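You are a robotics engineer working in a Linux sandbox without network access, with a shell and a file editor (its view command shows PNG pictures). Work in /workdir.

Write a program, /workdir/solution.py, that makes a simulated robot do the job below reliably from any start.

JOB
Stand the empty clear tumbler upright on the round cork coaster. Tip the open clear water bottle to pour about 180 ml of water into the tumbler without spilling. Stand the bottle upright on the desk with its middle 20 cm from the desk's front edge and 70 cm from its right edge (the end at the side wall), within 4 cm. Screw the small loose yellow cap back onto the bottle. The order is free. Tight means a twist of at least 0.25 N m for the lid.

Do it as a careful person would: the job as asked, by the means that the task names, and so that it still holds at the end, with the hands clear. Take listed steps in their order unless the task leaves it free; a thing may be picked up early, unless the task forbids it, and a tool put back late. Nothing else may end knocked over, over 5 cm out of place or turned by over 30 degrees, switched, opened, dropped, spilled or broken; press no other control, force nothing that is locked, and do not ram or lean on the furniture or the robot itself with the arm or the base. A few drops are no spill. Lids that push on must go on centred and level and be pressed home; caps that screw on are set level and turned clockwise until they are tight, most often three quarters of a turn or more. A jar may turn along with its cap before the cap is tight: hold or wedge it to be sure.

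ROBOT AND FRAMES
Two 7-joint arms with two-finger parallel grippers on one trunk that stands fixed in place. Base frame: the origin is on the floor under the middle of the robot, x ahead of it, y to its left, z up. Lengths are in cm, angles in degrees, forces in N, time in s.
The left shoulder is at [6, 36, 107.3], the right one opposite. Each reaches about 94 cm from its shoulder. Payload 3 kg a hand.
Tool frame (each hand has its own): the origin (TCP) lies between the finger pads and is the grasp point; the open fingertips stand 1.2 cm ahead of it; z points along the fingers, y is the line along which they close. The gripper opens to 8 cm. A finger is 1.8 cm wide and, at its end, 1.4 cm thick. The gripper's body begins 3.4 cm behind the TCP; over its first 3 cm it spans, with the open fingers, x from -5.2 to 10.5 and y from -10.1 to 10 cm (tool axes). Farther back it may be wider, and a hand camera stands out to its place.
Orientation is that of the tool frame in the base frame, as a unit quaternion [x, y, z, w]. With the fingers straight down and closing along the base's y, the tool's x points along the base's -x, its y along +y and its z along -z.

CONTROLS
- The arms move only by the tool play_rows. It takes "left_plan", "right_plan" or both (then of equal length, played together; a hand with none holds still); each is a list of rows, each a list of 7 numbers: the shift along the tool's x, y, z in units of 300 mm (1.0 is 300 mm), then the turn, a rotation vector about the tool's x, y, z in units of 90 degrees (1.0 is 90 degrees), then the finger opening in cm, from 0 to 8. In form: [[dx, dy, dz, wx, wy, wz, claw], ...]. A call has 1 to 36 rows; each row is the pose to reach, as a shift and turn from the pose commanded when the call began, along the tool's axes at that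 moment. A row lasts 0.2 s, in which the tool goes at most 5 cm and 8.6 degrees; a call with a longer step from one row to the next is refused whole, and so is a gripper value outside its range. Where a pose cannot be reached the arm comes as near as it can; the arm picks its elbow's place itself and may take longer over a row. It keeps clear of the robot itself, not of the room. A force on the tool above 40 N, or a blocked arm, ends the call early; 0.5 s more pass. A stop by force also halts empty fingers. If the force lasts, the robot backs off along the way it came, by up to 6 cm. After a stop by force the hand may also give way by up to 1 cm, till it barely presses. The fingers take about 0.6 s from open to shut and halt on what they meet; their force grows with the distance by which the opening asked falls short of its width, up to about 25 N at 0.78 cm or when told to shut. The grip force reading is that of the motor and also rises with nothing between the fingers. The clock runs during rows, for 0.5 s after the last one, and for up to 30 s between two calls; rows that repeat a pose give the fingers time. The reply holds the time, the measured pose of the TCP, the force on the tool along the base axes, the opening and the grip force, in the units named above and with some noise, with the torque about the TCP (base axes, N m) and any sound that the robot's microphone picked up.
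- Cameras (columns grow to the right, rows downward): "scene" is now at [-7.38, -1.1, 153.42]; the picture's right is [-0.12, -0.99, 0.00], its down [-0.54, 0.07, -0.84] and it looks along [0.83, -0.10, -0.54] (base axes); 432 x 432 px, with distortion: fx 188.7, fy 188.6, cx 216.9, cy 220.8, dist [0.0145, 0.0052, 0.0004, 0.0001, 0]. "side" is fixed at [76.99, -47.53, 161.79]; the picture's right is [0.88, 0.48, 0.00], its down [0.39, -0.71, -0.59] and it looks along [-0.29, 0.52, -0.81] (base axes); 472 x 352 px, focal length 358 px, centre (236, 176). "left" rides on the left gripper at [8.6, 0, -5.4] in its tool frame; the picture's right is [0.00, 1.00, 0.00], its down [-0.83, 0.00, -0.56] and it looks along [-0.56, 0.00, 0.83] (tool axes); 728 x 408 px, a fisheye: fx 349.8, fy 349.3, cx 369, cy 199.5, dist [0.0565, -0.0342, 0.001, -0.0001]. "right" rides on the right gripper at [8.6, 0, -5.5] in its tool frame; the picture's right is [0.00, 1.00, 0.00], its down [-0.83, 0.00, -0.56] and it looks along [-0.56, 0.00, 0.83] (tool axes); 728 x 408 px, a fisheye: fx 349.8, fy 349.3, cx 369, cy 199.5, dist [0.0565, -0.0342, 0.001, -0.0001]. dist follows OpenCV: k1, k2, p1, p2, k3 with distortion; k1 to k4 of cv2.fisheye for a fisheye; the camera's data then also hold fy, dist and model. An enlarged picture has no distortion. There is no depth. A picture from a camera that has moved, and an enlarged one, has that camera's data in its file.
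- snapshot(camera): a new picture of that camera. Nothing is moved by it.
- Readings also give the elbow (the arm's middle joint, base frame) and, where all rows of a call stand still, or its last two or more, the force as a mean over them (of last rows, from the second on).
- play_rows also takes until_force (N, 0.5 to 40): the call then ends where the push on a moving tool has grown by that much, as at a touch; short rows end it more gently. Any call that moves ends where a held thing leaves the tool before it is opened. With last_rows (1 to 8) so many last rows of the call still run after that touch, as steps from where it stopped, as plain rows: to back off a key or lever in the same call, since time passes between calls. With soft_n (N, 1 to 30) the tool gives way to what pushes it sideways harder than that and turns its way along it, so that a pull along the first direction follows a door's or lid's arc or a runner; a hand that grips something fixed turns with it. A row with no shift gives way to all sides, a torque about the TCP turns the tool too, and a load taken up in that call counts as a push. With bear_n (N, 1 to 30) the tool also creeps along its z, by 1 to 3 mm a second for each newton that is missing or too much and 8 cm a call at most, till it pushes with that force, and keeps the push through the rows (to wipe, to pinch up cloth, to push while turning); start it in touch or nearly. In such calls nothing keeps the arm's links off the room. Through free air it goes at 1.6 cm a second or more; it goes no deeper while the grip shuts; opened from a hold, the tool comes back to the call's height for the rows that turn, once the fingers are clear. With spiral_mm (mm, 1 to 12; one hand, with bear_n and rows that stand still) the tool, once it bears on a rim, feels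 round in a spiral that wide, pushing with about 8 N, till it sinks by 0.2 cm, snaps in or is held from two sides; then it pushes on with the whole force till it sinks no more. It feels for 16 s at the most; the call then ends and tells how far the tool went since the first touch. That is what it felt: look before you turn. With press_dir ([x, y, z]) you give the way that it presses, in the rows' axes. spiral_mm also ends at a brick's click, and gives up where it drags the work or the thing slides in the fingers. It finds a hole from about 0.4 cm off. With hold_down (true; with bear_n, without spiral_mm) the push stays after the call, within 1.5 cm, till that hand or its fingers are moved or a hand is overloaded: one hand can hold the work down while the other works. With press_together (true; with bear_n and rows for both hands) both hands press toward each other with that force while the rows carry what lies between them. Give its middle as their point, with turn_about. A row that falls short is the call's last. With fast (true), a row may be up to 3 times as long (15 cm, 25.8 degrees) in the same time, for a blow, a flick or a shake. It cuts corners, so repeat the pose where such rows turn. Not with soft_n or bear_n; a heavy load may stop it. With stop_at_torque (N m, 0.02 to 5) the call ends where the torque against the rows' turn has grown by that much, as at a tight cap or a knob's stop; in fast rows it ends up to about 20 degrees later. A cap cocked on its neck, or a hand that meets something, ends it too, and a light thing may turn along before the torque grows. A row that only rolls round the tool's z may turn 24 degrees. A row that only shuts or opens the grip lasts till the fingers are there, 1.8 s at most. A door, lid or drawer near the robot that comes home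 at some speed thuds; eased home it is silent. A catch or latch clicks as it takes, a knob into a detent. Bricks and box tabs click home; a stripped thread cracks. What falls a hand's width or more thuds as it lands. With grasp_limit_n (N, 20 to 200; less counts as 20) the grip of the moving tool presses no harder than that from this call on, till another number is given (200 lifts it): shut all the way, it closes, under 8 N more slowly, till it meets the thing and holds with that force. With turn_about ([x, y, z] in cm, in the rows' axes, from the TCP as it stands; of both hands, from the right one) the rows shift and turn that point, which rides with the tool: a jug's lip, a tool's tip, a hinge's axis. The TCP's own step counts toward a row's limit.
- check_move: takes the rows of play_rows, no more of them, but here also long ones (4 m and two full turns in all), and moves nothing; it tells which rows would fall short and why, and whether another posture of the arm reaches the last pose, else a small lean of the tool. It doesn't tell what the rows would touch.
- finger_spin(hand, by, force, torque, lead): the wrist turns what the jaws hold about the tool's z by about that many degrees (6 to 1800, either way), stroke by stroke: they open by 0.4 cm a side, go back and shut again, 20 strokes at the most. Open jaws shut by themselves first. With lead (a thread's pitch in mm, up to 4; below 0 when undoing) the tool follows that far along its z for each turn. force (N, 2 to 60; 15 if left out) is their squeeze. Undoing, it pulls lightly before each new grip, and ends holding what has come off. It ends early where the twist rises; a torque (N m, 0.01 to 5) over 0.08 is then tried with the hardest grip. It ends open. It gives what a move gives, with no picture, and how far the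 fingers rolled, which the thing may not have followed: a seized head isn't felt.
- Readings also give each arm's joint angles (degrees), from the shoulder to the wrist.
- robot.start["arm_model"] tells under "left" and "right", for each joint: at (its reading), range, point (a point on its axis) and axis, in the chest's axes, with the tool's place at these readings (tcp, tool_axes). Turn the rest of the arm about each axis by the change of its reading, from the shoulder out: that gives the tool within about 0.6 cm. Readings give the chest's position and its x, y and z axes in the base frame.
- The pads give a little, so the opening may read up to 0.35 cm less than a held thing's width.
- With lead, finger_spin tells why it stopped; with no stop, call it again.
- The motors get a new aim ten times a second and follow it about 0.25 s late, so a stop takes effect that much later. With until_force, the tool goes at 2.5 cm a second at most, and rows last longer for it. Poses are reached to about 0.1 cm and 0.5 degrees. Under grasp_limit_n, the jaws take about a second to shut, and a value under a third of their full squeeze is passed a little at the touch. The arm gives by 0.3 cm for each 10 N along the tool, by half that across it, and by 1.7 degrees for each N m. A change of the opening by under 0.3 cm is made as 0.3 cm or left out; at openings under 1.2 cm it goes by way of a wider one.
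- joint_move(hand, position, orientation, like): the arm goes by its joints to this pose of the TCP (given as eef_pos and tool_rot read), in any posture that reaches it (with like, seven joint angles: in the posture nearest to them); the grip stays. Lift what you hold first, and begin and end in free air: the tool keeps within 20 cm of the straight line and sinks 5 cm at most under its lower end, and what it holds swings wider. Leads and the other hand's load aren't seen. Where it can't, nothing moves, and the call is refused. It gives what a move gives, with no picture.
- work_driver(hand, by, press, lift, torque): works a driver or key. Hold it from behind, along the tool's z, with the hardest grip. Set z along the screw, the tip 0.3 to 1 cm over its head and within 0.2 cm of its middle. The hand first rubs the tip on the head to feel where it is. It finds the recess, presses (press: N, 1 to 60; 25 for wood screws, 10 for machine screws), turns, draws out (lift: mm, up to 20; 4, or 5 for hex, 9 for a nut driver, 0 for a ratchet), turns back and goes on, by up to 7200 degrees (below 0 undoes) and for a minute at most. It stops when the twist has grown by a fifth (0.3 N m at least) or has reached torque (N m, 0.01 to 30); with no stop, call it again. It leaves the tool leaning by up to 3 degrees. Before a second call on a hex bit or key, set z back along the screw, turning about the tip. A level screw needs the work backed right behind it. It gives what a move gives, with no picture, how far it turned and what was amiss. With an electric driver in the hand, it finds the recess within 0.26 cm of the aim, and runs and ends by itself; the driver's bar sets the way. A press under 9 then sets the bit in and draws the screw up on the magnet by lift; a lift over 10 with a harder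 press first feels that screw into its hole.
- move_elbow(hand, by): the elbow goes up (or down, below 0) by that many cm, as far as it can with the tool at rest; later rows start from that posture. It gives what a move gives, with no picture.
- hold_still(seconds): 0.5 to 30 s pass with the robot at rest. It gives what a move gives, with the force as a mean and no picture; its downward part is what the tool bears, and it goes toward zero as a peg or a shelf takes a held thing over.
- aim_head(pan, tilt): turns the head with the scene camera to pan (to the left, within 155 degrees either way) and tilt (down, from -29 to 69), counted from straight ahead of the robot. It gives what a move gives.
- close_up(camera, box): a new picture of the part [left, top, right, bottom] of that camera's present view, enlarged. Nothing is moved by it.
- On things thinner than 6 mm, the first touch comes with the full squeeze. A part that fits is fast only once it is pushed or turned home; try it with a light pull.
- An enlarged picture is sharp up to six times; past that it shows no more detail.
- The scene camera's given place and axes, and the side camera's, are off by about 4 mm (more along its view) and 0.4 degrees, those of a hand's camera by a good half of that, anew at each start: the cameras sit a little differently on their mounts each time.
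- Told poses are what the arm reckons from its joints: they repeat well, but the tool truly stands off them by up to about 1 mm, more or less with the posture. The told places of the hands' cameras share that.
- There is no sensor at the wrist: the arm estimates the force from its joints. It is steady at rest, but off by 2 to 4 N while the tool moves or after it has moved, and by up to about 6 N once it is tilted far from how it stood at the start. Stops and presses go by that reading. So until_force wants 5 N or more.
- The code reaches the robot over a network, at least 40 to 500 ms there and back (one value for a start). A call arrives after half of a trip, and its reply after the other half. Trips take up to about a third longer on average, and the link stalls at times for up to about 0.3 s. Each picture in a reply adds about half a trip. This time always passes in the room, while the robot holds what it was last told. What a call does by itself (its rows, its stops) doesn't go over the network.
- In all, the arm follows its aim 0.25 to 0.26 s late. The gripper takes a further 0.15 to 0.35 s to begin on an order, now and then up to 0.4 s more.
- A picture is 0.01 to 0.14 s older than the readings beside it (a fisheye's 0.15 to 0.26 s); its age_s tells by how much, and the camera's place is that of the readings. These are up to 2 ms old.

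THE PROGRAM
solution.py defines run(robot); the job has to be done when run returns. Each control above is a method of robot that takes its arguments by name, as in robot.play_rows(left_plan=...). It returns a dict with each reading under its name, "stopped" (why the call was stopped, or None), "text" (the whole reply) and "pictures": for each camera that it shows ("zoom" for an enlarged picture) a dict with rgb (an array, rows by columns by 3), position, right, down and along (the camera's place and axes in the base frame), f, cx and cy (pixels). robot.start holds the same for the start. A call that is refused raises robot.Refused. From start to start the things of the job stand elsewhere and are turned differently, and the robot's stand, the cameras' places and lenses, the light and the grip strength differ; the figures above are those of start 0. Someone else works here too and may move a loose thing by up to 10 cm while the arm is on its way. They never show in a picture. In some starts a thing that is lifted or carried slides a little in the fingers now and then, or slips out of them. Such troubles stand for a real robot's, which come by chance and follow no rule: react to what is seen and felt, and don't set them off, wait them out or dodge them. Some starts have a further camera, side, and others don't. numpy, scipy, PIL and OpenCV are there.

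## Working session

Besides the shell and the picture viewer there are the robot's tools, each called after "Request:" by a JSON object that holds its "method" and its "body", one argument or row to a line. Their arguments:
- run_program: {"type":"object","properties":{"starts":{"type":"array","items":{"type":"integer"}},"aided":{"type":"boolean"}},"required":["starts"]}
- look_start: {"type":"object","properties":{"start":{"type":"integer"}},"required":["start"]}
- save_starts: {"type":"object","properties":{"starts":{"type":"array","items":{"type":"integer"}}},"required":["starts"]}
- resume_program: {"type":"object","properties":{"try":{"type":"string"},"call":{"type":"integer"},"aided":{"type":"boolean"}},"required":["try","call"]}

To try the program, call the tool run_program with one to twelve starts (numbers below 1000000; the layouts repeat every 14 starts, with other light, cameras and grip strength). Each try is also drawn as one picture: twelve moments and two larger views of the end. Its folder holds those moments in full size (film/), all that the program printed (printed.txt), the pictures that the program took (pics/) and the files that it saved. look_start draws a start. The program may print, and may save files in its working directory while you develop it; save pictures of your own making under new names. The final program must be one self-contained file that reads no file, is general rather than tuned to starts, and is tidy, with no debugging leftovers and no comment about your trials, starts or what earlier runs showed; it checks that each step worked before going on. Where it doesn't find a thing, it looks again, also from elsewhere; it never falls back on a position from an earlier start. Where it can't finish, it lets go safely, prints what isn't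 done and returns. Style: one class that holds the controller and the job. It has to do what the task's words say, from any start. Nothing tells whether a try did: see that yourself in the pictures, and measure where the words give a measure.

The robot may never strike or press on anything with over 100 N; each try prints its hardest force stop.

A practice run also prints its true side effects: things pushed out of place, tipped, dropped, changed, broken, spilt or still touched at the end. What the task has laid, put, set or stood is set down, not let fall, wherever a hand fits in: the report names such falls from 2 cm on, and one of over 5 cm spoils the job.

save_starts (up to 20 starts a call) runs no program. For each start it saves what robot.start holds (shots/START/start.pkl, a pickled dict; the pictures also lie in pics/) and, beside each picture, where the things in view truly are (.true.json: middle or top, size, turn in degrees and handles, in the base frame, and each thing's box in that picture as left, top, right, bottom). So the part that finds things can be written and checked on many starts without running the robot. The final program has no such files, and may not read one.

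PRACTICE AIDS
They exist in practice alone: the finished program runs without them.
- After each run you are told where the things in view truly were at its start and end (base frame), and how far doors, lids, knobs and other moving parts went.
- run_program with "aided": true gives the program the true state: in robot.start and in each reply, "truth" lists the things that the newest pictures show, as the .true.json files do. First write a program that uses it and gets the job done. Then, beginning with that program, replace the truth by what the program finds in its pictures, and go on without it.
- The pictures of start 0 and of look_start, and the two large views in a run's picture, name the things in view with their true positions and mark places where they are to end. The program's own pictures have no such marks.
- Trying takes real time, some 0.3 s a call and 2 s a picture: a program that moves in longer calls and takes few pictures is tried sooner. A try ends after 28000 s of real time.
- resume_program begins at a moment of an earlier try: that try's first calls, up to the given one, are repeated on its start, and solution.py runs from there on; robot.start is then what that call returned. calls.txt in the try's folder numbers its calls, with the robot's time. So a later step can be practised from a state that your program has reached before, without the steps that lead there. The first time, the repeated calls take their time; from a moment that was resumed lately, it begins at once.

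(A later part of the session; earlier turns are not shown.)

```bash
cd /workdir; cat src/c_control.py
```

```text
class PouringJob:
    """The controller of the two arms and the job that they do."""

    def __init__(self, robot):
        self.robot = robot
        self.state = robot.start
        self.random = np.random.default_rng(0)
        self.arm = {hand: self.arm_geometry(hand) for hand in OTHER}
        self.pose = {hand: np.array([*self.state[hand + "_eef_pos"], 0.0, 0.0, 0.0]) for hand in OTHER}
        self.commanded = {hand: self.measured(hand) for hand in OTHER}
        self.claw = {hand: 8.0 for hand in OTHER}
        self.load = {hand: None for hand in OTHER}  # name, and foot and axes in the tool frame
        self.place = {}  # the middle of the foot of each thing that stands on the desk
        self.camera_error = {hand: np.zeros(3) for hand in OTHER}  # in the tool frame
        self.front, self.wall, self.goal = 0.0, -100.0, None
        self.room = np.full((1, 1), 100.0)  # for each square cm from the desk's corner on, the distance to clutter
        self.poured = 0.0
        self.cap_is_tight = False

    # Model of the arms

    def arm_geometry(self, hand):
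        """Joints of an arm in the base frame, and the balls that stand for its forearm."""
        model = self.state["arm_model"][hand]
        chest, axes = np.array(self.state["chest position"]), np.array(self.state["chest axes"])
        points, spin = chest + np.array(model["point"]) @ axes, np.array(model["axis"]) @ axes
        spin /= np.linalg.norm(spin, axis=1, keepdims=True)
        limits = np.array(model["range"], float)
        limits[3, 0] = 27.0  # the elbow is straight there
        elbow, wrist = points[3], points[4]
        housing = spin[5] * (1 if hand == "right" else -1)
        back = (elbow - wrist) / np.linalg.norm(elbow - wrist)
        forearm = [(*(wrist + back * b + housing * h), radius) for b, h, radius in
                   ((0, 0, 7), (0, 7.5, 5.5), (9, 7.5, 4.5), (17, 4, 5.5), (25, 0, 7), (39, 0, 9))]
        return {"at": np.array(model["at"]), "points": points, "spin": spin, "limits": limits,
                "tcp": chest + np.array(model["tcp"]) @ axes,
                "axes": self.measured(hand)[1], "forearm": np.array(forearm)}

    def kinematics(self, hand, joints):
        """For rows of joint angles: the TCP, the tool's axes, the Jacobian and the forearm's balls."""
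        arm = self.arm[hand]
        turn, shift = np.tile(np.eye(3), (len(joints), 1, 1)), np.zeros((len(joints), 3))
        points, spins, forearm = [], [], None
        for i, (point, spin) in enumerate(zip(arm["points"], arm["spin"])):
            points.append(turn @ point + shift)
            spins.append(turn @ spin)
            turn = turn @ Rotation.from_rotvec(np.outer(joints[:, i] - arm["at"][i], spin), degrees=True).as_matrix()
            shift = points[-1] - turn @ point
            if i == 4:
                forearm = arm["forearm"][:, :3] @ turn.swapaxes(1, 2) + shift[:, None]
        tcp = turn @ arm["tcp"] + shift
        points, spins = np.stack(points, 1), np.stack(spins, 1)
        jacobian = np.concatenate([np.cross(spins, tcp[:, None] - points), 30 * spins], axis=2).swapaxes(1, 2)
        return tcp, turn @ arm["axes"], jacobian, forearm

    def follow(self, hand, joints, poses, rounds=2):
        """Joint angles that reach the poses with the least motion, as the arm itself does, and what they miss by."""
        goal, limits = turn_of(poses), self.arm[hand]["limits"]
        for remaining in range(rounds, -1, -1):
            tcp, axes, jacobian, _ = self.kinematics(hand, joints)
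            error = np.hstack([poses[:, :3] - tcp, 30 * Rotation.from_matrix(goal @ axes.swapaxes(1, 2)).as_rotvec()])
            if not remaining:
                return joints, np.linalg.norm(error, axis=1)
            gain = np.linalg.solve(jacobian @ jacobian.swapaxes(1, 2) + 0.3 * np.eye(6), error[..., None])
            step = np.degrees(jacobian.swapaxes(1, 2) @ gain)[..., 0]
            step /= np.maximum(1, np.abs(step).max(axis=1, keepdims=True) / 15)
            joints = np.clip(joints + step, limits[:, 0], limits[:, 1])

    def body(self, hand, joints, load, opening):
        """Centres and radii of the balls of a hand, its forearm and, last, its load."""
        tcp, axes, _, forearm = self.kinematics(hand, joints)
        own = hand_balls(opening)
        centres = [own[:, :3] @ axes.swapaxes(1, 2) + tcp[:, None], forearm]
        radii = [own[:, 3], self.arm[hand]["forearm"][:, 3]]
        if load:
            name, foot, thing_axes = load
            balls = thing_balls(name)
            centres.append((balls[:, :3] @ thing_axes.T + foot) @ axes.swapaxes(1, 2) + tcp[:, None])
            radii.append(balls[:, 3])
        return np.concatenate(centres, axis=1), np.concatenate(radii), len(own) + forearm.shape[1]

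    def arm_balls(self, hand, joints=None):
        """The solid balls of an arm, by default as it stands, for the other arm to keep clear of."""
        joints = self.joints(hand) if joints is None else joints
        carried = self.load[hand] if self.load[hand] and self.load[hand][0] not in self.place else None
        centres, radii, _ = self.body(hand, joints[None], carried, self.claw[hand])
        return np.column_stack([centres[0], radii])[radii > 0]

    def clearance(self, centres, radii, own, things, other_arm):
        """The least gap of each body to the desk, the things on it and the other arm."""
        x, y, z = centres[..., 0], centres[..., 1], centres[..., 2] - DESK_TOP
        desk = np.hypot(np.maximum(self.front - x, 0), np.maximum(z, 0)) - radii
        back = np.minimum(np.maximum(self.front + BACK_FROM_FRONT - x, z - BACK_HEIGHT), y - self.wall - 5) - radii
        gaps = [desk[:, 4:own].min(axis=1) + 0.3, back.min(axis=1) + 2]
        for name, foot in things.items():
            beside = np.hypot(x - foot[0], y - foot[1])
            for radius, top in OUTLINES[name]:
                over = z + DESK_TOP - foot[2] - top
                gaps.append((np.maximum(beside - radius, over * (3 if top < 2 else 1)) - radii).min(axis=1))
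        solid = radii > 0
        between = np.linalg.norm(centres[:, solid, None] - other_arm[:, :3], axis=3)
        gaps.append((between - radii[solid, None] - other_arm[:, 3]).min(axis=(1, 2)) - 2)
        return np.min(gaps, axis=0)

    def gap_to_clutter(self, centres, radii):
        cells = np.clip(centres[..., :2] - [self.front, self.wall], 0, np.array(self.room.shape) - 1).astype(int)
        over = centres[..., 2] - DESK_TOP - CLUTTER_HEIGHT
        return (np.maximum(self.room[cells[..., 0], cells[..., 1]], over) - radii).min(axis=1)

    def rehearse(self, hand, paths, ignore=(), jump=True, load=None, opening=None, other_arm=None):
        """Costs of candidate paths (infinite where one does not work) and the joint angles at their ends.

        With jump, the way to a path's first pose only settles the posture and is not checked.
        """
        paths = np.asarray(paths, float)
        count, limits = len(paths), self.arm[hand]["limits"]
        start, joints = np.tile(self.pose[hand], (count, 1)), np.tile(self.joints(hand), (count, 1))
        load = load or self.load[hand]
        opening = self.claw[hand] if opening is None else opening
        other_arm = self.arm_balls(OTHER[hand]) if other_arm is None else other_arm
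        things = {name: foot for name, foot in self.place.items() if name not in ignore}
        works, least = np.ones(count, bool), np.full((3, count), np.inf)
        for leg in range(paths.shape[1]):
            way = paths[:, leg] - start
            checked = leg > 0 or not jump
            size = max(np.linalg.norm(way[:, :3], axis=1).max() / 2.5, np.abs(way[:, 3:]).sum(axis=1).max() / 8)
            steps = max(1, math.ceil(size if checked else size / 2))
            for step in range(1, steps + 1):
                live = np.flatnonzero(works)
                if not len(live):
                    break
                poses = start[live] + way[live] * step / steps
                angles, miss = self.follow(hand, joints[live], poses, 2 if step < steps else 4)
                joints[live] = angles
                if checked or step == steps:
                    centres, radii, own = self.body(hand, angles, load, opening)
                    margin = np.minimum(angles - limits[:, 0], limits[:, 1] - angles).min(axis=1)
                    gap = self.clearance(centres, radii, own, things, other_arm)
                    least[:, live] = np.minimum(least[:, live], [margin, gap, self.gap_to_clutter(centres, radii)])
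                    works[live] = (miss < 0.4) & (margin > 3) & (gap > 0.4)
            start = paths[:, leg]
        cramped, close, cluttered = np.maximum([[25], [4], [3]] - least, 0)
        cost = 2 * (cramped / 20) ** 2 + 3 * (close / 3.5) ** 2 + 0.8 * np.minimum(cluttered, 8)
        return np.where(works, cost, np.inf), joints

    # Moves

    def measured(self, hand):
        return np.array(self.state[hand + "_eef_pos"]), Rotation.from_quat(self.state[hand + "_tool_rot"]).as_matrix()

    def joints(self, hand):
        return np.array(self.state[hand + "_joint angles"])

    def resume_from_reading(self, hand):
        """Take over the pose in which the robot itself has left a hand."""
        position, axes = self.commanded[hand] = self.measured(hand)
        pose = self.pose[hand] = np.concatenate([position, self.pose[hand][3:]])
        if pose[4] == 0:
            pose[3] += Rotation.from_matrix(axes @ turn_of(pose).T).as_rotvec(degrees=True)[2]

    def play(self, hand, poses, **options):
        """Run through the poses in one call; tells why it was stopped, if it was."""
        poses = np.asarray(poses, float)
        position, axes = self.commanded[hand]
        shifts = (poses[:, :3] - position) @ axes / 30
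        turns = Rotation.from_matrix(axes.T @ turn_of(poses)).as_rotvec(degrees=True) / 90
        rows = np.column_stack([shifts, turns, np.full(len(poses), self.claw[hand])])
        self.state = self.robot.play_rows(**{hand + "_plan": rows.tolist()}, **options)
        position, axes = self.measured(hand)
        poses = np.vstack([self.pose[hand], poses])
        errors = Rotation.from_matrix(axes @ turn_of(poses).swapaxes(1, 2)).as_rotvec()
        misses = np.linalg.norm(poses[:, :3] - position, axis=1) + 20 * np.linalg.norm(errors, axis=1)
        stopped = self.state["stopped"] or ("the arm fell short" if misses[-1] > 1.5 else None)
        if stopped or "bear_n" in options:
            self.pose[hand] = poses[np.argmin(misses)]
            self.resume_from_reading(hand)
        else:
            # Readings jitter and commands drift: the belief lies between the two.
            self.pose[hand] = poses[-1]
            self.commanded[hand] = (poses[-1, :3] + 0.4 * (position - poses[-1, :3]),
                                    Rotation.from_rotvec(0.4 * errors[-1]).as_matrix() @ turn_of(poses[-1]))
        return stopped

    def move(self, hand, goal, speed=15.0, turn_rate=26.0):
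        """A straight, eased move."""
        start = self.pose[hand]
        way = goal - start
        count = max(2, math.ceil(5 * max(np.linalg.norm(way[:3]) / speed, np.abs(way[3:]).sum() / turn_rate)))
        parts = math.ceil(count / 36)
        time = np.linspace(0, 1, math.ceil(count / parts) + 1)[1:]
        for part in range(parts):
            self.check(hand, self.play(hand, start + np.outer((part + time * time * (3 - 2 * time)) / parts, way)))

    def check(self, hand, stopped=None):
        """Make sure that a move ran to its end and that shut fingers still hold their load."""
        if self.load[hand] and not self.claw[hand] and not self.holds(hand):
            raise Setback(f"the {self.load[hand][0]} slipped out")
        if stopped:
            raise Setback(stopped)

    def feel_down(self, hand, height, beyond=0.0, speed=1.5):
        """Lower the TCP to a height, or that much beyond, until it touches; tells how far above the height it stays.

        The force is only an estimate, so an early touch counts only if it is felt twice.
        """
        goal, before = shifted(self.pose[hand], UP * (height - beyond - self.pose[hand][2])), np.inf
        while True:
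            count = min(36, max(2, math.ceil(5 * abs(self.pose[hand][2] - goal[2]) / speed)))
            touched = self.play(hand, np.linspace(self.pose[hand], goal, count + 1)[1:], until_force=6)
            self.check(hand)
            left = self.pose[hand][2] - height
            if not touched or left < 0.3 or before - left < 0.3:
                return left
            before = left

    def travel(self, hand, goal, **options):
        if not self.try_travel(hand, goal, **options):
            raise Setback(f"the {hand} hand finds no clear way")

    def try_travel(self, hand, goal, ignore=(), speed=15.0, climb=25.0):
        """Go to a pose by the cheapest clear way that rises by climb at the most; tells whether there is one."""
        start = self.pose[hand]
        paths = [[start, start, goal]]
        for height in max(start[2], goal[2]) + np.linspace(0, climb, 6):
            paths.append([shifted(end, UP * (height - end[2])) for end in (start, goal)] + [goal])
        fair = self.rehearse(hand, [[start], [goal]], ignore)[0].max() + 0.7
        for more in (0, 150, 400):
            paths += [self.detour(start, goal, climb) for _ in range(more)]
            cost, _ = self.rehearse(hand, paths, ignore, jump=False)
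            if cost.min() < fair:
                break
        if not np.isfinite(cost.min()):
            return False
        legs = np.diff(np.array([[start] + path for path in paths]), axis=1)
        for pose in paths[np.argmin(cost + np.linalg.norm(legs[..., :3], axis=2).sum(axis=1) / 30)]:
            if np.abs(pose - self.pose[hand]).max() > 0.02:
                self.move(hand, pose, speed)
        return True

    def detour(self, start, goal, climb):
        """A path to the goal by way of two random poses."""
        spread = self.random.uniform(3, 16)
        path = [start + (goal - start) * share for share in np.sort(self.random.uniform(-0.3, 1.3, 2)).clip(0, 1)]
        for pose in path:
            pose[[0, 1, 3]] += self.random.normal(0, spread, 3)
            pose[2] += self.random.uniform(0, climb) * self.random.integers(2)
        return path + [goal]

    def set_claw(self, hand, opening):
        """Open or shut the fingers and wait for them; tells the opening that they reach."""
        self.claw[hand] = opening
        self.state = self.robot.play_rows(**{hand + "_plan": [[0, 0, 0, 0, 0, 0, opening]] * 5})
        return self.state[hand + "_opening"]
```

```bash
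cd /workdir; cat src/d_look.py src/e_handle.py
```

```text
    # Looking

    def photograph(self, hand, box=None):
        """A picture from a hand's camera, or an enlarged part of one."""
        reply = self.robot.close_up(camera=hand, box=box) if box else self.robot.snapshot(camera=hand)
        picture = dict(reply["pictures"]["zoom" if box else hand])
        picture["position"] = picture["position"] + self.measured(hand)[1] @ self.camera_error[hand]
        return picture

    def box_around(self, picture, point, half):
        middle = np.clip(project(picture, point), half, np.array(picture["rgb"].shape[1::-1]) - half)
        return np.concatenate([middle - half, middle + half]).round().tolist()

    def calibrate(self, hand):
        """Find out from the open finger pads where a camera truly sits; gives the picture."""
        self.set_claw(hand, 8.0)
        picture = self.photograph(hand)
        tcp, axes = self.measured(hand)
        seen, score = locate(picture, CUES["pads"], tcp, (1.0, 1.0, 1.0), 0.09, axes.T)
        if score > LEAST_SCORE["pads"]:
            self.camera_error[hand] += axes.T @ (tcp - seen)
            picture["position"] += tcp - seen
        return picture

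    def find_desk(self, pictures):
        """Find the desk's front and right edge, and from them the bottle's place; tells whether they show."""
        turns = [np.array([heading(yaw), heading(yaw + 90), UP]) for yaw in np.arange(-8, 8.1, 0.5)]
        fits = [(*locate(picture, CUES["front edge"], np.array([60, 0, DESK_TOP]), (20, 0, 0), 0.4, axes), axes)
                for picture in pictures for axes in turns]
        front, front_score, axes = max(fits, key=lambda fit: fit[1])
        corner, score = locate(pictures[-1], CUES["right edge"], front - axes[1] * 80, (0, 25, 0), 0.4, axes)
        if front_score > LEAST_SCORE["front edge"] and score > LEAST_SCORE["right edge"]:
            self.front, self.wall = front[0], corner[1]
            self.goal = corner + np.array([GOAL_FROM_FRONT, GOAL_FROM_RIGHT, 0]) @ axes
        return self.goal is not None

    def find(self, pictures, name, known=None):
        """The foot of a thing near its known place or anywhere on the desk; None if the pictures don't show it."""
        looks = "closed bottle" if name == "bottle" and self.cap_is_tight else name
        middle, reach = ([self.front + 23, -8], (22, 50, 0)) if known is None else (known[:2], (12, 12, 0))
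        foot, score = locate_in_all(pictures, CUES[looks], np.array([*middle, DESK_TOP]), reach)
        if name in ("tumbler", "cap") and apart(foot, self.place.get("coaster", np.zeros(3))) < COASTER_RADIUS:
            foot, score = locate_in_all(pictures, CUES[looks], foot + UP * COASTER_HEIGHT, (1.5, 1.5, 0))
        expected = known is not None and apart(foot, known) < 1.5
        return foot if score > LEAST_SCORE[looks] * (0.7 if expected else 1.0) else None

    def look(self, hand, *names):
        """Measure the named things anew and note any other that has been moved; tells whether those were seen."""
        picture = self.photograph(hand)
        eye, missing = picture["position"], set(names)
        for name, known in self.place.items():
            steep = eye[2] - known[2] - OUTLINES[name][-1][1] / 2 > 0.8 * apart(eye, known)
            foot = self.find([picture], name, known) if steep or name in names else None
            if foot is None:
                continue
            missing.discard(name)
            if apart(foot, known) > (1.3 if name in names else 2.0):
                self.place[name] = foot
            elif name in names and name != "coaster":  # its soft outline is measured no better from close by
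                sight = (known - eye) * [1, 1, 0] / apart(known, eye)
                self.place[name] = foot if steep else foot - sight * (sight @ (foot - known))
        return not missing

    def look_from_afar(self, hand, name):
        self.rest(hand)
        if not self.look(hand, name):
            raise Setback(f"the {name} is no longer where it was seen")

    def survey(self):
        """Find the desk, the things of the job and the clutter, from the rest poses and if need be from elsewhere."""
        pictures = [self.calibrate(hand) for hand in ("left", "right")]
        missing = ["coaster", "tumbler", "bottle"] + ["cap"] * (not self.cap_is_tight)
        lookouts = iter(LOOKOUTS)
        while True:
            if self.goal is not None or self.find_desk(pictures):
                for name in missing[:]:
                    foot = self.find(pictures, name, self.place.get(name))
                    foot = self.find(pictures, name) if foot is None else foot
                    if foot is not None:
                        self.place[name] = foot
                        missing.remove(name)
                self.map_clutter(pictures)
            if not missing:
                return
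            if not any(self.try_travel("right", lookout) for lookout in lookouts):
                self.place = {name: foot for name, foot in self.place.items() if name not in missing}
                raise Setback("nowhere to be seen: " + ", ".join(missing))
            pictures.append(self.photograph("right"))

    def map_clutter(self, pictures):
        """Whatever hides the bare desk in all pictures, and is no thing of the job, is clutter."""
        cells = np.stack(np.meshgrid(self.front + np.arange(BACK_FROM_FRONT), self.wall + np.arange(160),
                                     [DESK_TOP + 4], indexing="ij"), axis=-1)[:, :, 0]
        views = np.array([sample(channel(picture, "bare"), project(picture, cells)) for picture in pictures])
        taken = ~(views > 0.5).any(axis=0) & np.isfinite(views).any(axis=0)
        for foot in self.place.values():
            taken &= apart(cells, foot) > 9
        taken = cv2.morphologyEx(np.uint8(taken), cv2.MORPH_OPEN, np.ones((5, 5), np.uint8), borderValue=0)
        self.room = cv2.distanceTransform(1 - taken, cv2.DIST_L2, 5)

    # Taking things and putting them down

    def grips(self, hand, name):
        """Ways to hold a thing, as pitch, roll and the load that the hand then has."""
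        if hand == "left":
            ways = [(90, 180, [BOTTLE_GRIP_SHORT, 0, -BOTTLE_GRIP_HEIGHT])]
        elif name != "tumbler":
            below = CAP_TIGHT if name == "bottle" else 0.0  # the closed bottle is taken by its cap
            ways = [(pitch, 0, [0, 0, -below - heading(pitch) @ [FINGERTIP, 0.9, 0] - 0.15]) for pitch in (0, 12, 21)]
        else:
            ways = [(pitch, 0, [0, side * (RIM_RADIUS - 0.1), depth - TUMBLER_HEIGHT]) for side in (-1, 1)
                    for pitch, depth in ((0, 2.1), (10, 1.9), (-10, 1.9), (20, 1.4), (-20, 1.4), (25, 1.1))]
        axes = [turn_of([0, 0, 0, 0, pitch, roll]).T for pitch, roll, _ in ways]
        return [(pitch, roll, (name, back @ foot, back)) for (pitch, roll, foot), back in zip(ways, axes)]

    def stand_offs(self, hand, name, grip):
        """The poses on the way in to a grip, from each of which the thing is looked at."""
        if hand == "left":
            return [shifted(grip, UP * up - heading(grip[3]) * back) for back, up in ((13, 12), (7, 0))]
        return [shifted(grip, UP * up) for up in ((10, 3) if name == "cap" else (13, 4.5))]

    def plan_put(self, hand, grip, spots, ignore=(), other_arm=None):
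        """Poses that stand a load on the spots, with their costs."""
        pitch, roll, load = grip
        poses = np.array([pose_with(spot, load[1], yaw, pitch, roll) for spot in spots for yaw in YAWS[hand]])
        paths = [[self.stand_offs(hand, load[0], pose)[-1], shifted(pose, UP * CARRY_HEIGHT), pose] for pose in poses]
        return poses, self.rehearse(hand, paths, (load[0], *ignore), True, load, OPENINGS[hand, load[0]], other_arm)[0]

    def plan_take(self, hand, name, spots=None, ignore=(), level=False):
        """The best cost, grip and way in for taking a thing, so that it can also be stood on one of the spots."""
        best = (np.inf, None, None)
        for grip in self.grips(hand, name)[:1 if level else None]:
            pitch, roll, load = grip
            poses = [pose_with(self.place[name], load[1], yaw, pitch, roll) for yaw in YAWS[hand]]
            paths = np.array([self.stand_offs(hand, name, pose) + [pose] for pose in poses])
            cost, _ = self.rehearse(hand, paths, (name, *ignore), opening=OPENINGS[hand, name])
            cost += np.abs(paths[:, 0, 3] - self.pose[hand][3]) / 200 + abs(pitch) % 90 / 40
            if spots is not None and cost.min() < best[0]:
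                cost += self.plan_put(hand, grip, spots, ignore, NO_ARM)[1].min()
            if cost.min() < best[0]:
                best = (cost.min(), grip, paths[np.argmin(cost)])
        return best

    def take(self, hand, name, spots=None, ignore=(), level=False):
        """Close in on a thing, looking at it on the way, and grip it."""
        for _ in range(ATTEMPTS):
            _, grip, path = self.plan_take(hand, name, spots, ignore, level)
            if grip is None:
                raise Setback(f"the {hand} hand can't get at the {name}")
            self.travel(hand, path[0])
            if self.close_in(hand, name, path):
                break
        else:
            raise Setback(f"the {name} does not stay in one place")
        low, high = GRIPPED[hand, name]
        if not low < self.set_claw(hand, 0.0) < high:
            self.set_claw(hand, OPENINGS[hand, name])
            self.back_off(hand, name)
            raise Setback(f"the grip missed the {name}")
        position, axes = self.measured(hand)
        _, planned, thing_axes = grip[2]
        foot = axes.T @ (self.place.pop(name) - position)
        foot[1] = planned[1] * (1 - TUMBLER_SWING / RIM_RADIUS)  # the fingers centre what they grip
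        self.load[hand] = (name, foot, thing_axes)

    def close_in(self, hand, name, path):
        """Follow the way in, corrected by each look; tells whether the thing was still there."""
        planned = self.place[name]
        self.set_claw(hand, OPENINGS[hand, name])
        for stage in (1, 2):
            seen = self.look(hand, name)
            shift = self.place[name] - planned
            if not seen or np.linalg.norm(shift) > 2.0:
                self.move(hand, path[0])
                if not seen:
                    self.look_from_afar(hand, name)
                return False
            if stage == 1:
                self.move(hand, shifted(path[1], shift), speed=10)
        way = path[-1, :3] - path[-2, :3]
        self.move(hand, shifted(path[-1], shift - way * 0.8), speed=6)
        if hand == "left":
            self.move(hand, shifted(path[-1], shift), speed=4)
        elif self.feel_down(hand, path[-1, 2] + shift[2]) > 0.5:
            self.move(hand, path[0])
            return False
        return True

    def holds(self, hand):
        name = self.load[hand][0]
        low, high = GRIPPED[hand, name]
        return low < self.state[hand + "_opening"] < high

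    def foot_of_load(self, hand):
        position, axes = self.measured(hand)
        return position + axes @ self.load[hand][1]

    def correct_load(self, hand, foot):
        position, axes = self.measured(hand)
        self.load[hand] = (self.load[hand][0], axes.T @ (foot - position), self.load[hand][2])

    def lift(self, hand):
        """Raise the load just clear of the desk."""
        self.move(hand, shifted(self.pose[hand], UP * (DESK_TOP + CARRY_HEIGHT - self.foot_of_load(hand)[2])), speed=3)

    def carry(self, hand, spots, extra=0.0, ignore=()):
        """Carry the load low over the desk to the best of the spots; tells that spot."""
        _, _, _, yaw, pitch, roll = self.pose[hand]
        poses, cost = self.plan_put(hand, (pitch, roll, self.load[hand]), spots, ignore)
        cost += np.repeat(np.broadcast_to(extra, len(spots)), len(YAWS[hand])) + np.abs(poses[:, 3] - yaw) / 100
        for choice in np.argsort(cost)[:4]:
            if np.isfinite(cost[choice]):
                spot = spots[choice // len(YAWS[hand])]
                if self.carry_to(hand, shifted(poses[choice], UP * (DESK_TOP + CARRY_HEIGHT - spot[2]))):
                    return spot
        raise Setback(f"there is no way to carry the {self.load[hand][0]} to its place")

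    def carry_to(self, hand, goal):
        """Travel with the load, as low as the things in the way allow; tells whether there was a way."""
        return any(self.try_travel(hand, goal, speed=CARRY_SPEED, climb=climb) for climb in (0.0, 12.0))

    def set_down(self, hand, height):
        """Lower the load until it stands on a surface at that height."""
        self.feel_down(hand, self.pose[hand][2] - (self.foot_of_load(hand)[2] - height), beyond=1.5)
        self.place[self.load[hand][0]] = np.array([*self.foot_of_load(hand)[:2], height])

    def let_go(self, hand):
        name = self.load[hand][0]
        self.set_claw(hand, OPENINGS[hand, name])
        self.load[hand] = None
        self.back_off(hand, name)

    def back_off(self, hand, name):
        """Draw the open fingers straight away from a thing, then farther where there is room."""
        far, near = self.stand_offs(hand, name, self.pose[hand])
        self.move(hand, near, speed=6)
        self.try_travel(hand, far)
```

```bash
cd /workdir; cat src/f_job.py src/g_rest.py
```

```text
    # The steps of the job

    def free_spots(self, xs, ys, gap, apart_from):
        """Points on the desk, xs counted from its front edge, that keep a gap to the given things."""
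        spots = [np.array([self.front + x, y, DESK_TOP]) for x in xs for y in ys]
        return [spot for spot in spots
                if all(apart(spot, self.place[name]) > gap for name in apart_from if name in self.place)]

    def park_cap(self, needed):
        """Lay the cap before the right shoulder, clear of the coaster and of the left arm's work."""
        others = ("tumbler", "coaster", "bottle")
        if self.place["cap"][1] < PARKING_Y + 8 and self.plan_take("right", "cap", level=True)[0] < 3 \
                and apart(self.place["cap"], self.place["coaster"]) > 13:
            return
        spots = self.free_spots((8, 14, 20), PARKING_Y + np.array([4, -2, -8, -14]), 14, others)
        spots = sorted(spots, key=lambda spot: apart(spot, [self.front + 12, PARKING_Y]))[:4]
        if not needed and (not spots or self.plan_take("right", "cap", spots)[0] > 4.5):
            return
        if self.load["left"]:
            self.let_go("left")
            self.rest("left")
        self.take("right", "cap", spots)
        self.lift("right")
        self.carry("right", spots, extra=np.arange(len(spots)) * 0.2)
        self.set_down("right", DESK_TOP)
        self.let_go("right")

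    def tumbler_is_placed(self):
        return apart(self.place["tumbler"], self.place["coaster"]) < COASTER_RADIUS - TUMBLER_INSIDE[0, 1]

    def place_tumbler(self):
        if self.tumbler_is_placed():
            return
        if not self.cap_is_tight:
            self.park_cap(needed=apart(self.place["cap"], self.place["coaster"]) < COASTER_RADIUS + CAP_RADIUS)
        self.look("left")
        self.take("right", "tumbler", [self.place["coaster"] + UP * COASTER_HEIGHT], ignore=("coaster",))
        self.lift("right")
        for _ in range(ATTEMPTS):
            self.look("left")
            spot = self.carry("right", [self.place["coaster"] + UP * COASTER_HEIGHT], ignore=("coaster",))
            if not (self.look("right", "coaster") or self.look("left", "coaster")):
                raise Setback("the coaster is no longer where it was seen")
            if apart(spot, self.place["coaster"]) < 0.5:
                break
        self.set_down("right", DESK_TOP + COASTER_HEIGHT)
        self.let_go("right")
        if not (self.look("right", "tumbler", "coaster") and self.tumbler_is_placed()):
            raise Setback("the tumbler is not seen in the middle of the coaster")

    def turn_left_hand_level(self):
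        """Swing the left wrist over, high above the desk, into the posture for gripping from the side."""
        if self.pose["left"][4] != 0:
            return
        self.travel("left", np.array([*REST["left"][:3], 0.0, 0.0, 0.0]))
        orientation = Rotation.from_matrix(turn_of(SIDE_GRIP_POSE)).as_quat()
        self.state = self.robot.joint_move(hand="left", position=SIDE_GRIP_POSE[:3].tolist(),
                                           orientation=orientation.tolist(), like=SIDE_GRIP_POSTURE)
        self.pose["left"] = SIDE_GRIP_POSE.copy()
        self.resume_from_reading("left")
        self.check("left", self.state["stopped"])

    def rest(self, hand):
        """Take a hand up and aside, to where its camera overlooks the desk."""
        self.travel(hand, SIDE_GRIP_POSE if hand == "left" and self.pose[hand][4] != 0 else REST[hand])

    def pouring_pose(self, yaw, way, tilt):
        """The left hand's pose with the bottle tilted toward the tumbler; way 1 tips it to the hand's right."""
        _, foot, axes = self.load["left"]
        forward = heading(yaw - 90 * way)
        lip = foot + axes[:, 2] * BOTTLE_HEIGHT + [0, way * MOUTH_RADIUS, 0]
        short = LIP_SHORT + 4.0 * max(0.0, 1 - tilt / 45)
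        pose = pose_with(self.place["tumbler"] - forward * short, lip, yaw, 90, 180 + way * max(tilt, AIM_TILT))
        cos, sin, _ = heading(tilt)
        hanging = max(-foot[0] * cos + BOTTLE_RADIUS * sin, math.hypot(10.2 * sin, 5.3 * cos))
        over_rim = self.place["tumbler"][2] + TUMBLER_HEIGHT + 3.0 - (lip[0] - 3.0) * cos
        pose[2], pose[5] = max(DESK_TOP + CARRY_HEIGHT + hanging, over_rim), 180 + way * tilt
        return pose

    def plan_pour(self):
        """From which side to pour, and the right hand's pose for watching the level meanwhile."""
        sides = list(itertools.product(YAWS["left"], (1, -1)))
        paths = np.array([[self.pouring_pose(*side, tilt) for tilt in (0, 30, AIM_TILT, 75, 95)] for side in sides])
        cost, tilted = self.rehearse("left", paths, ("tumbler", "coaster"), other_arm=NO_ARM)
        upright_cost, upright = self.rehearse("left", paths[:, :1], other_arm=NO_ARM)
        cost += upright_cost / 2 + [(way < 0) * 1.5 + abs(yaw - self.pose["left"][3]) / 150 for yaw, way in sides]
        target = self.place["tumbler"] + UP * 6.0
        views = np.array([pose_with(target - reach * (heading(yaw) * math.cos(dip) - UP * math.sin(dip)),
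                                    CAMERA_IN_TOOL, yaw, 90 - CAMERA_LEAN - WATCH_DIP + 4)
                          for yaw in range(-30, 150, 10) for reach in (24, 29, 35)
                          for dip in [math.radians(WATCH_DIP)]])
        eyes = views[:, :3] + turn_of(views) @ CAMERA_IN_TOOL
        sights = eyes[:, None] + (target - eyes)[:, None] * np.linspace(0, 1, 12)[:, None]
        best = (np.inf, None, None)
        for choice in np.argsort(cost)[:5]:
            if cost[choice] < best[0]:
                pouring = self.arm_balls("left", tilted[choice])
                busy = np.vstack([pouring, self.arm_balls("left", upright[choice]), self.arm_balls("left")])
                total = cost[choice] + self.rehearse("right", views[:, None], other_arm=busy)[0]
                blocking = pouring[np.linalg.norm(pouring[:, :3] - target, axis=1) > 9]
                open_by = (np.linalg.norm(sights[:, :, None] - blocking[:, :3], axis=3) - blocking[:, 3]).min(axis=(1, 2))
                total += np.where(open_by < 4.5, np.inf, apart(eyes, target) / 20)
                total += (1 + turn_of(views)[:, :2, 2] @ heading(sides[choice][0] - 90 * sides[choice][1])[:2] / 0.6) / 2
                if total.min() < best[0]:
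                    best = (total.min(), sides[choice], views[np.argmin(total)])
        if best[1] is None:
            raise Setback("no pose is found to pour from")
        return best[1:]

    def pour_water(self):
        if self.poured > POUR_ML - POUR_SLACK:
            return
        self.park_cap(needed=False)
        self.rest("right")
        self.look("right")
        self.turn_left_hand_level()
        self.take("left", "bottle")
        self.look("right")
        if not self.tumbler_is_placed():
            raise Setback("the tumbler is no longer on the coaster")
        side, view = self.plan_pour()
        self.travel("right", view)
        self.lift("left")
        if not self.carry_to("left", self.pouring_pose(*side, 0)):
            raise Setback("there is no way to carry the bottle to the tumbler")
        self.pour(side)
        self.rest("right")
        self.stand_bottle_for_capping()

    def pour(self, side):
        """Tilt the bottle by ever smaller steps while watching the level, and in the end turn it upright again."""
        try:
            self.tilt_to(side, AIM_TILT, 15)
            view = self.aim_lip()
            kept = bottle_capacity(AIM_TILT)
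            while self.poured < POUR_ML - POUR_SLACK:
                rise = 0.0
                while self.poured + rise < POUR_ML:
                    step = np.clip((POUR_ML - 35 - self.poured) / 2.5, 3, 22)
                    kept -= step
                    if kept < (30 if self.poured else 150):
                        raise Setback("no water is seen to flow")
                    self.tilt_to(side, tilt_that_keeps(kept), 8)
                    rise = self.read_level(*view, step)
                self.tilt_to(side, tilt_that_keeps(kept) - 12, 20)
                self.state = self.robot.hold_still(seconds=1.0)
                self.read_level(*view, 0.0)
                kept += rise
        finally:
            self.tilt_to(side, 0, 20)

    def tilt_to(self, side, tilt, rate):
        """Turn the bottle along its pouring path at up to that many degrees a second."""
        now = (self.pose["left"][5] - 180) * side[1]
        count = min(36, max(3, math.ceil(abs(tilt - now) / rate * 5)))
        poses = np.array([self.pouring_pose(*side, angle) for angle in np.linspace(now, tilt, count + 1)[1:]])
        self.check("left", self.play("left", poses))

    def aim_lip(self):
        """Before any water flows, see that the tumbler is still there and how the bottle lies in the fingers.

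        Gives the part of the picture that shows the tumbler, and its foot as that picture has it.
        """
        picture, tumbler = self.photograph("right"), self.place["tumbler"]
        tool = self.measured("left")[1]
        along = tool @ self.load["left"][2][:, 2]
        axes = np.array([tool[:, 2], np.cross(along, tool[:, 2]), along])
        foot, score = locate(picture, CUES["ring"], self.foot_of_load("left"), (2.5, 0, 2.5), 0.15, axes)
        if score > LEAST_SCORE["ring"]:
            self.correct_load("left", foot)
        box = self.box_around(picture, tumbler + UP * 7, 130)
        picture = self.photograph("right", box)
        foot, score = locate(picture, CUES["near rim"] + CUES["tumbler wall"], tumbler, (5, 5, 0), 0.25)
        if score < LEAST_SCORE["tumbler wall"] or apart(foot, tumbler) > 1.8:
            raise Setback("the tumbler is not seen under the lip")
        foot, score = locate(picture, CUES["near rim"], tumbler, (0, 0, 0.4), 0.05)
        return box, foot if score > LEAST_SCORE["near rim"] else tumbler

    def read_level(self, box, foot, step):
        """Update the amount in the tumbler after that much more was tipped out; tells by how much it rose."""
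        levels = np.arange(1.75, TUMBLER_HEIGHT - 0.6, 0.03)
        volumes = np.array([tumbler_volume(level) for level in levels])
        scores = match(self.photograph("right", box), CUES["water"], foot + levels[:, None] * UP)
        scores -= 0.12 * ((volumes < self.poured - 10) | (volumes > self.poured + step + 30))
        before = self.poured
        if scores.max() > LEAST_SCORE["water"]:
            self.poured = volumes[np.argmax(scores)]
        elif self.poured:
            self.poured += step
        return max(self.poured - before, 0.0)

    def stand_bottle_for_capping(self):
        """Stand the bottle where both hands reach it well; the left hand keeps hold of it."""
        if self.joints("left")[1] > SUNKEN_ARM:
            self.state = self.robot.move_elbow(hand="left", by=5)
            self.resume_from_reading("left")
        spots = self.free_spots((6, 10, 14, 18, 22), range(-22, 16, 4), 11.5, ("coaster", "tumbler", "cap"))
        above = [[pose_with(spot + UP * height, [0, 0, 0], 20, 0) for height in (23, 19)] for spot in spots]
        extra = self.rehearse("right", above, other_arm=NO_ARM)[0] + np.maximum(24 - apart(spots, self.place["cap"]), 0) / 4
        self.carry("left", spots, extra + apart(np.array(spots), self.foot_of_load("left")) / 30)
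        self.set_down("left", DESK_TOP)

    def fit_cap(self):
        if self.cap_is_tight:
            return
        self.park_cap(needed=True)
        if not self.load["left"]:
            self.turn_left_hand_level()
            self.take("left", "bottle")
            self.lift("left")
            self.stand_bottle_for_capping()
        self.set_claw("left", OPENINGS["left", "bottle"])  # lets the bottle settle upright
        self.set_claw("left", 0.0)
        self.check("left")
        self.take("right", "cap", level=True)
        self.lift("right")
        box = self.box_around(self.photograph("right"), self.foot_of_load("right") - UP, 110)
        above = self.pose_over_neck()
        for attempt in range(ATTEMPTS):
            try:
                if not attempt:
                    self.bring_cap_to(above)
                if (self.cap_is_seated() or self.seat_cap(box)) and self.screw_cap(box):
                    break
                self.rise_to(above)
            except Setback:
                if self.holds("right") or apart(self.pose["right"], above) > BOTTLE_RADIUS:
                    raise
                self.take_cap_from_neck(box, above)
        else:
            raise Setback("the cap does not go on")
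        self.cap_is_tight = True
        self.let_go("right")

    def pose_over_neck(self):
        """Where the cap hovers over the bottle, with room for the wrist to turn clockwise."""
        over = self.place["bottle"] + UP * (BOTTLE_HEIGHT + HOVER)
        poses = np.array([pose_with(over, self.load["right"][1], yaw, 0) for yaw in YAWS["right"]])
        down = np.array([0, 0, -2.0, 0, 0, 0])
        paths = [[pose, pose + down, pose + down - [0, 0, 0, FIRST_TURN, 0, 0]] for pose in poses]
        cost, _ = self.rehearse("right", paths, ("bottle",))
        if not np.isfinite(cost.min()):
            raise Setback("the right hand can't get over the bottle")
        return poses[np.argmin(cost + np.abs(poses[:, 3] - self.pose["right"][3]) / 200)]

    def bring_cap_to(self, above):
        """Carry the cap low toward the bottle, then up over it."""
        start = self.pose["right"]
        beside = start + (above - start) * [1, 1, 0, 1, 0, 0] * max(0.0, 1 - 17 / apart(start, above))
        if self.rehearse("right", [[beside]], jump=False)[0][0] < 3:
            self.move("right", beside, CARRY_SPEED)
        self.travel("right", above, speed=12)

    def rise_to(self, above):
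        self.move("right", shifted(self.pose["right"], UP * (above[2] - self.pose["right"][2])), speed=2)
        self.move("right", above)

    def take_cap_from_neck(self, box, above):
        """Grip a cap again that has slipped onto the bottle; a squeeze from each side levels and centres it."""
        self.load["right"] = self.grips("right", "cap")[0][2]
        self.set_claw("right", 7.0)
        self.rise_to(above)
        self.see_neck(self.photograph("right", box))
        grip = pose_with(self.place["bottle"] + UP * CAP_SEATED, self.load["right"][1], above[3], 0)
        self.move("right", shifted(grip, UP * (above[2] - grip[2])))
        self.feel_down("right", grip[2])
        for turn in (0, -90, 0):
            self.set_claw("right", OPENINGS["right", "cap"])
            self.move("right", grip + [0, 0, 0, turn, 0, 0])
            self.set_claw("right", 0.0)
        self.check("right")
        self.see_cap(box)

    def see_neck(self, picture):
        """Measure the bottle by its collar; tells whether that shows. Close to the cap, both share their errors."""
        reach = (0.8, 0.8, 0.1) if self.cap_on_bottle()[2] < BOTTLE_HEIGHT + HOVER / 2 else (2.0, 2.0, 0.0)
        foot, score = locate(picture, CUES["collar"], np.array([*self.place["bottle"][:2], DESK_TOP]), reach, 0.07)
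        if score > LEAST_SCORE["collar"]:
            self.place["bottle"] = foot
        return score > LEAST_SCORE["collar"]

    def see_cap(self, box, and_neck=True):
        """Measure the cap between the fingers and the neck under it; tells whether they show."""
        picture = self.photograph("right", box)
        cap, score = locate(picture, CUES["held cap"], self.foot_of_load("right"), (0.7, 0.7, 1.0), 0.07)
        if score < LEAST_SCORE["held cap"]:
            return False
        self.correct_load("right", cap)
        return not and_neck or self.see_neck(picture)

    def cap_on_bottle(self):
        """The middle of the cap's lower edge, counted from the bottle's foot."""
        return self.foot_of_load("right") - self.place["bottle"]

    def cap_is_seated(self):
        return self.cap_on_bottle()[2] < CAP_SEATED + 0.3

    def seat_cap(self, box):
        """Centre the cap by sight and let it down; tells whether it has dropped over the neck."""
        if not self.see_cap(box):
            raise Setback("the cap is not seen over the neck")
        self.move("right", shifted(self.pose["right"], UP * (BOTTLE_HEIGHT + 0.4) - self.cap_on_bottle()), speed=3)
        self.see_cap(box)
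        self.move("right", shifted(self.pose["right"], -self.cap_on_bottle() * [1, 1, 0]))
        self.feel_down("right", self.pose["right"][2] - self.cap_on_bottle()[2] + CAP_SEATED, beyond=0.3, speed=0.8)
        self.see_cap(box)
        if not self.cap_is_seated():
            self.play("right", [self.pose["right"]] * 10, bear_n=8, spiral_mm=4)
            self.see_cap(box)
        return self.cap_is_seated()

    def screw_cap(self, box):
        """Start the thread under a light push, then turn until tight; a cap that jams is taken off again."""
        seated, axis, yaw = self.cap_on_bottle()[2], self.foot_of_load("right"), self.pose["right"][3]
        poses = [pose_with(axis, self.load["right"][1], yaw - turn, 0) for turn in np.linspace(0, FIRST_TURN, 17)[1:]]
        self.play("right", poses, bear_n=5, stop_at_torque=0.3)
        axis = self.foot_of_load("right")
        self.set_claw("right", OPENINGS["right", "cap"])
        self.move("right", shifted(self.pose["right"], (axis - self.measured("right")[0]) * [1, 1, 0]))
        self.correct_load("right", axis)
        firm = self.spin_cap(720, TIGHT_TORQUE)
        self.see_cap(box, and_neck=False)
        if firm and self.cap_on_bottle()[2] < seated - (CAP_SEATED - CAP_TIGHT) / 2:
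            return True
        self.spin_cap(-540)
        self.set_claw("right", 0.0)
        return False

    def spin_cap(self, angle, torque=1.0):
        """Turn the cap along its thread; tells whether the twist rose to that torque."""
        self.state = self.robot.finger_spin(hand="right", by=angle, lead=math.copysign(THREAD_PITCH_MM, angle),
                                            torque=torque, force=25)
        self.resume_from_reading("right")
        return "torque asked for" in self.state["text"]

    def bottle_spots(self):
        """The points at the bottle's place that the coaster leaves free, the nearest first."""
        offsets = np.vstack([[0, 0, 0]] + [radius * circle(12) for radius in (1.0, 2.0, 3.0)])
        free = apart(self.goal + offsets, self.place["coaster"]) > COASTER_RADIUS + BOTTLE_RADIUS + 0.8
        return (self.goal + offsets[free])[:4]

    def bottle_is_placed(self):
        miss = apart(self.place["bottle"], self.goal)
        return miss < GOAL_TOLERANCE and any(miss < apart(self.bottle_spots()[:1], self.goal) + 1.5)

    def place_bottle(self):
        """The right hand takes the bottle by its cap before the left one lets go of it."""
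        if self.bottle_is_placed():
            return
        spots = self.bottle_spots()
        if not len(spots):
            raise Setback("the coaster lies on the bottle's place")
        self.take("right", "bottle", spots)
        if self.load["left"]:
            self.let_go("left")
            self.rest("left")
        self.lift("right")
        self.look("left")
        self.carry("right", spots, extra=2 * apart(spots, self.goal), ignore=("coaster",))
        self.set_down("right", DESK_TOP)
        self.let_go("right")
        if not (self.look("right", "bottle") and self.bottle_is_placed()):
            raise Setback("the bottle is not seen at its place")

    def free_hands(self):
        """Stand down whatever a hand still holds and take both hands clear."""
        for hand in ("right", "left"):
            if self.load[hand]:
                name = self.load[hand][0]
                if self.holds(hand) and name not in self.place:
                    self.rise_clear(hand)
                    foot = self.foot_of_load(hand)
                    spots = self.free_spots(range(6, 30, 4), range(-44, 30, 4), 11.0, tuple(OUTLINES))
                    spots = sorted(spots, key=lambda spot: apart(spot, foot))[:12]
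                    self.carry(hand, spots, apart(np.array(spots), foot) / 10)
                    self.set_down(hand, DESK_TOP)
                self.let_go(hand)
            self.rise_clear(hand)
            self.rest(hand)

    def rise_clear(self, hand):
        """Go straight up out of a tight place, as far as it takes."""
        poses = [shifted(self.pose[hand], UP * up) for up in range(0, 24, 2)]
        clear = np.argmax(np.isfinite(self.rehearse(hand, [[pose] for pose in poses])[0]))
        if clear:
            self.move(hand, poses[clear], speed=5)

    def open_points(self):
        """What is still to do, as far as was last seen."""
        seen = all(name in self.place for name in ("tumbler", "coaster", "bottle"))
        done = {"stand the tumbler on the coaster": seen and self.tumbler_is_placed(),
                "pour the water": self.poured > POUR_ML - POUR_SLACK,
                "screw the cap on": self.cap_is_tight,
                "stand the bottle at its place": seen and self.bottle_is_placed()}
        return [point for point, is_done in done.items() if not is_done]

    def work(self):
        """Do what is still open; after a setback, begin again with free hands and a new look at the desk."""
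        for rounds_left in range(ROUNDS, -1, -1):
            try:
                self.free_hands()
                self.survey()
                if not rounds_left or not self.open_points():
                    break
                for step in (self.place_tumbler, self.pour_water, self.fit_cap, self.place_bottle):
                    step()
            except (Setback, self.robot.Refused) as setback:
                print("Setback:", setback)
        print("Not done: " + ", ".join(self.open_points()) if self.open_points() else f"Done, with {self.poured:.0f} ml")


def run(robot):
    PouringJob(robot).work()
```

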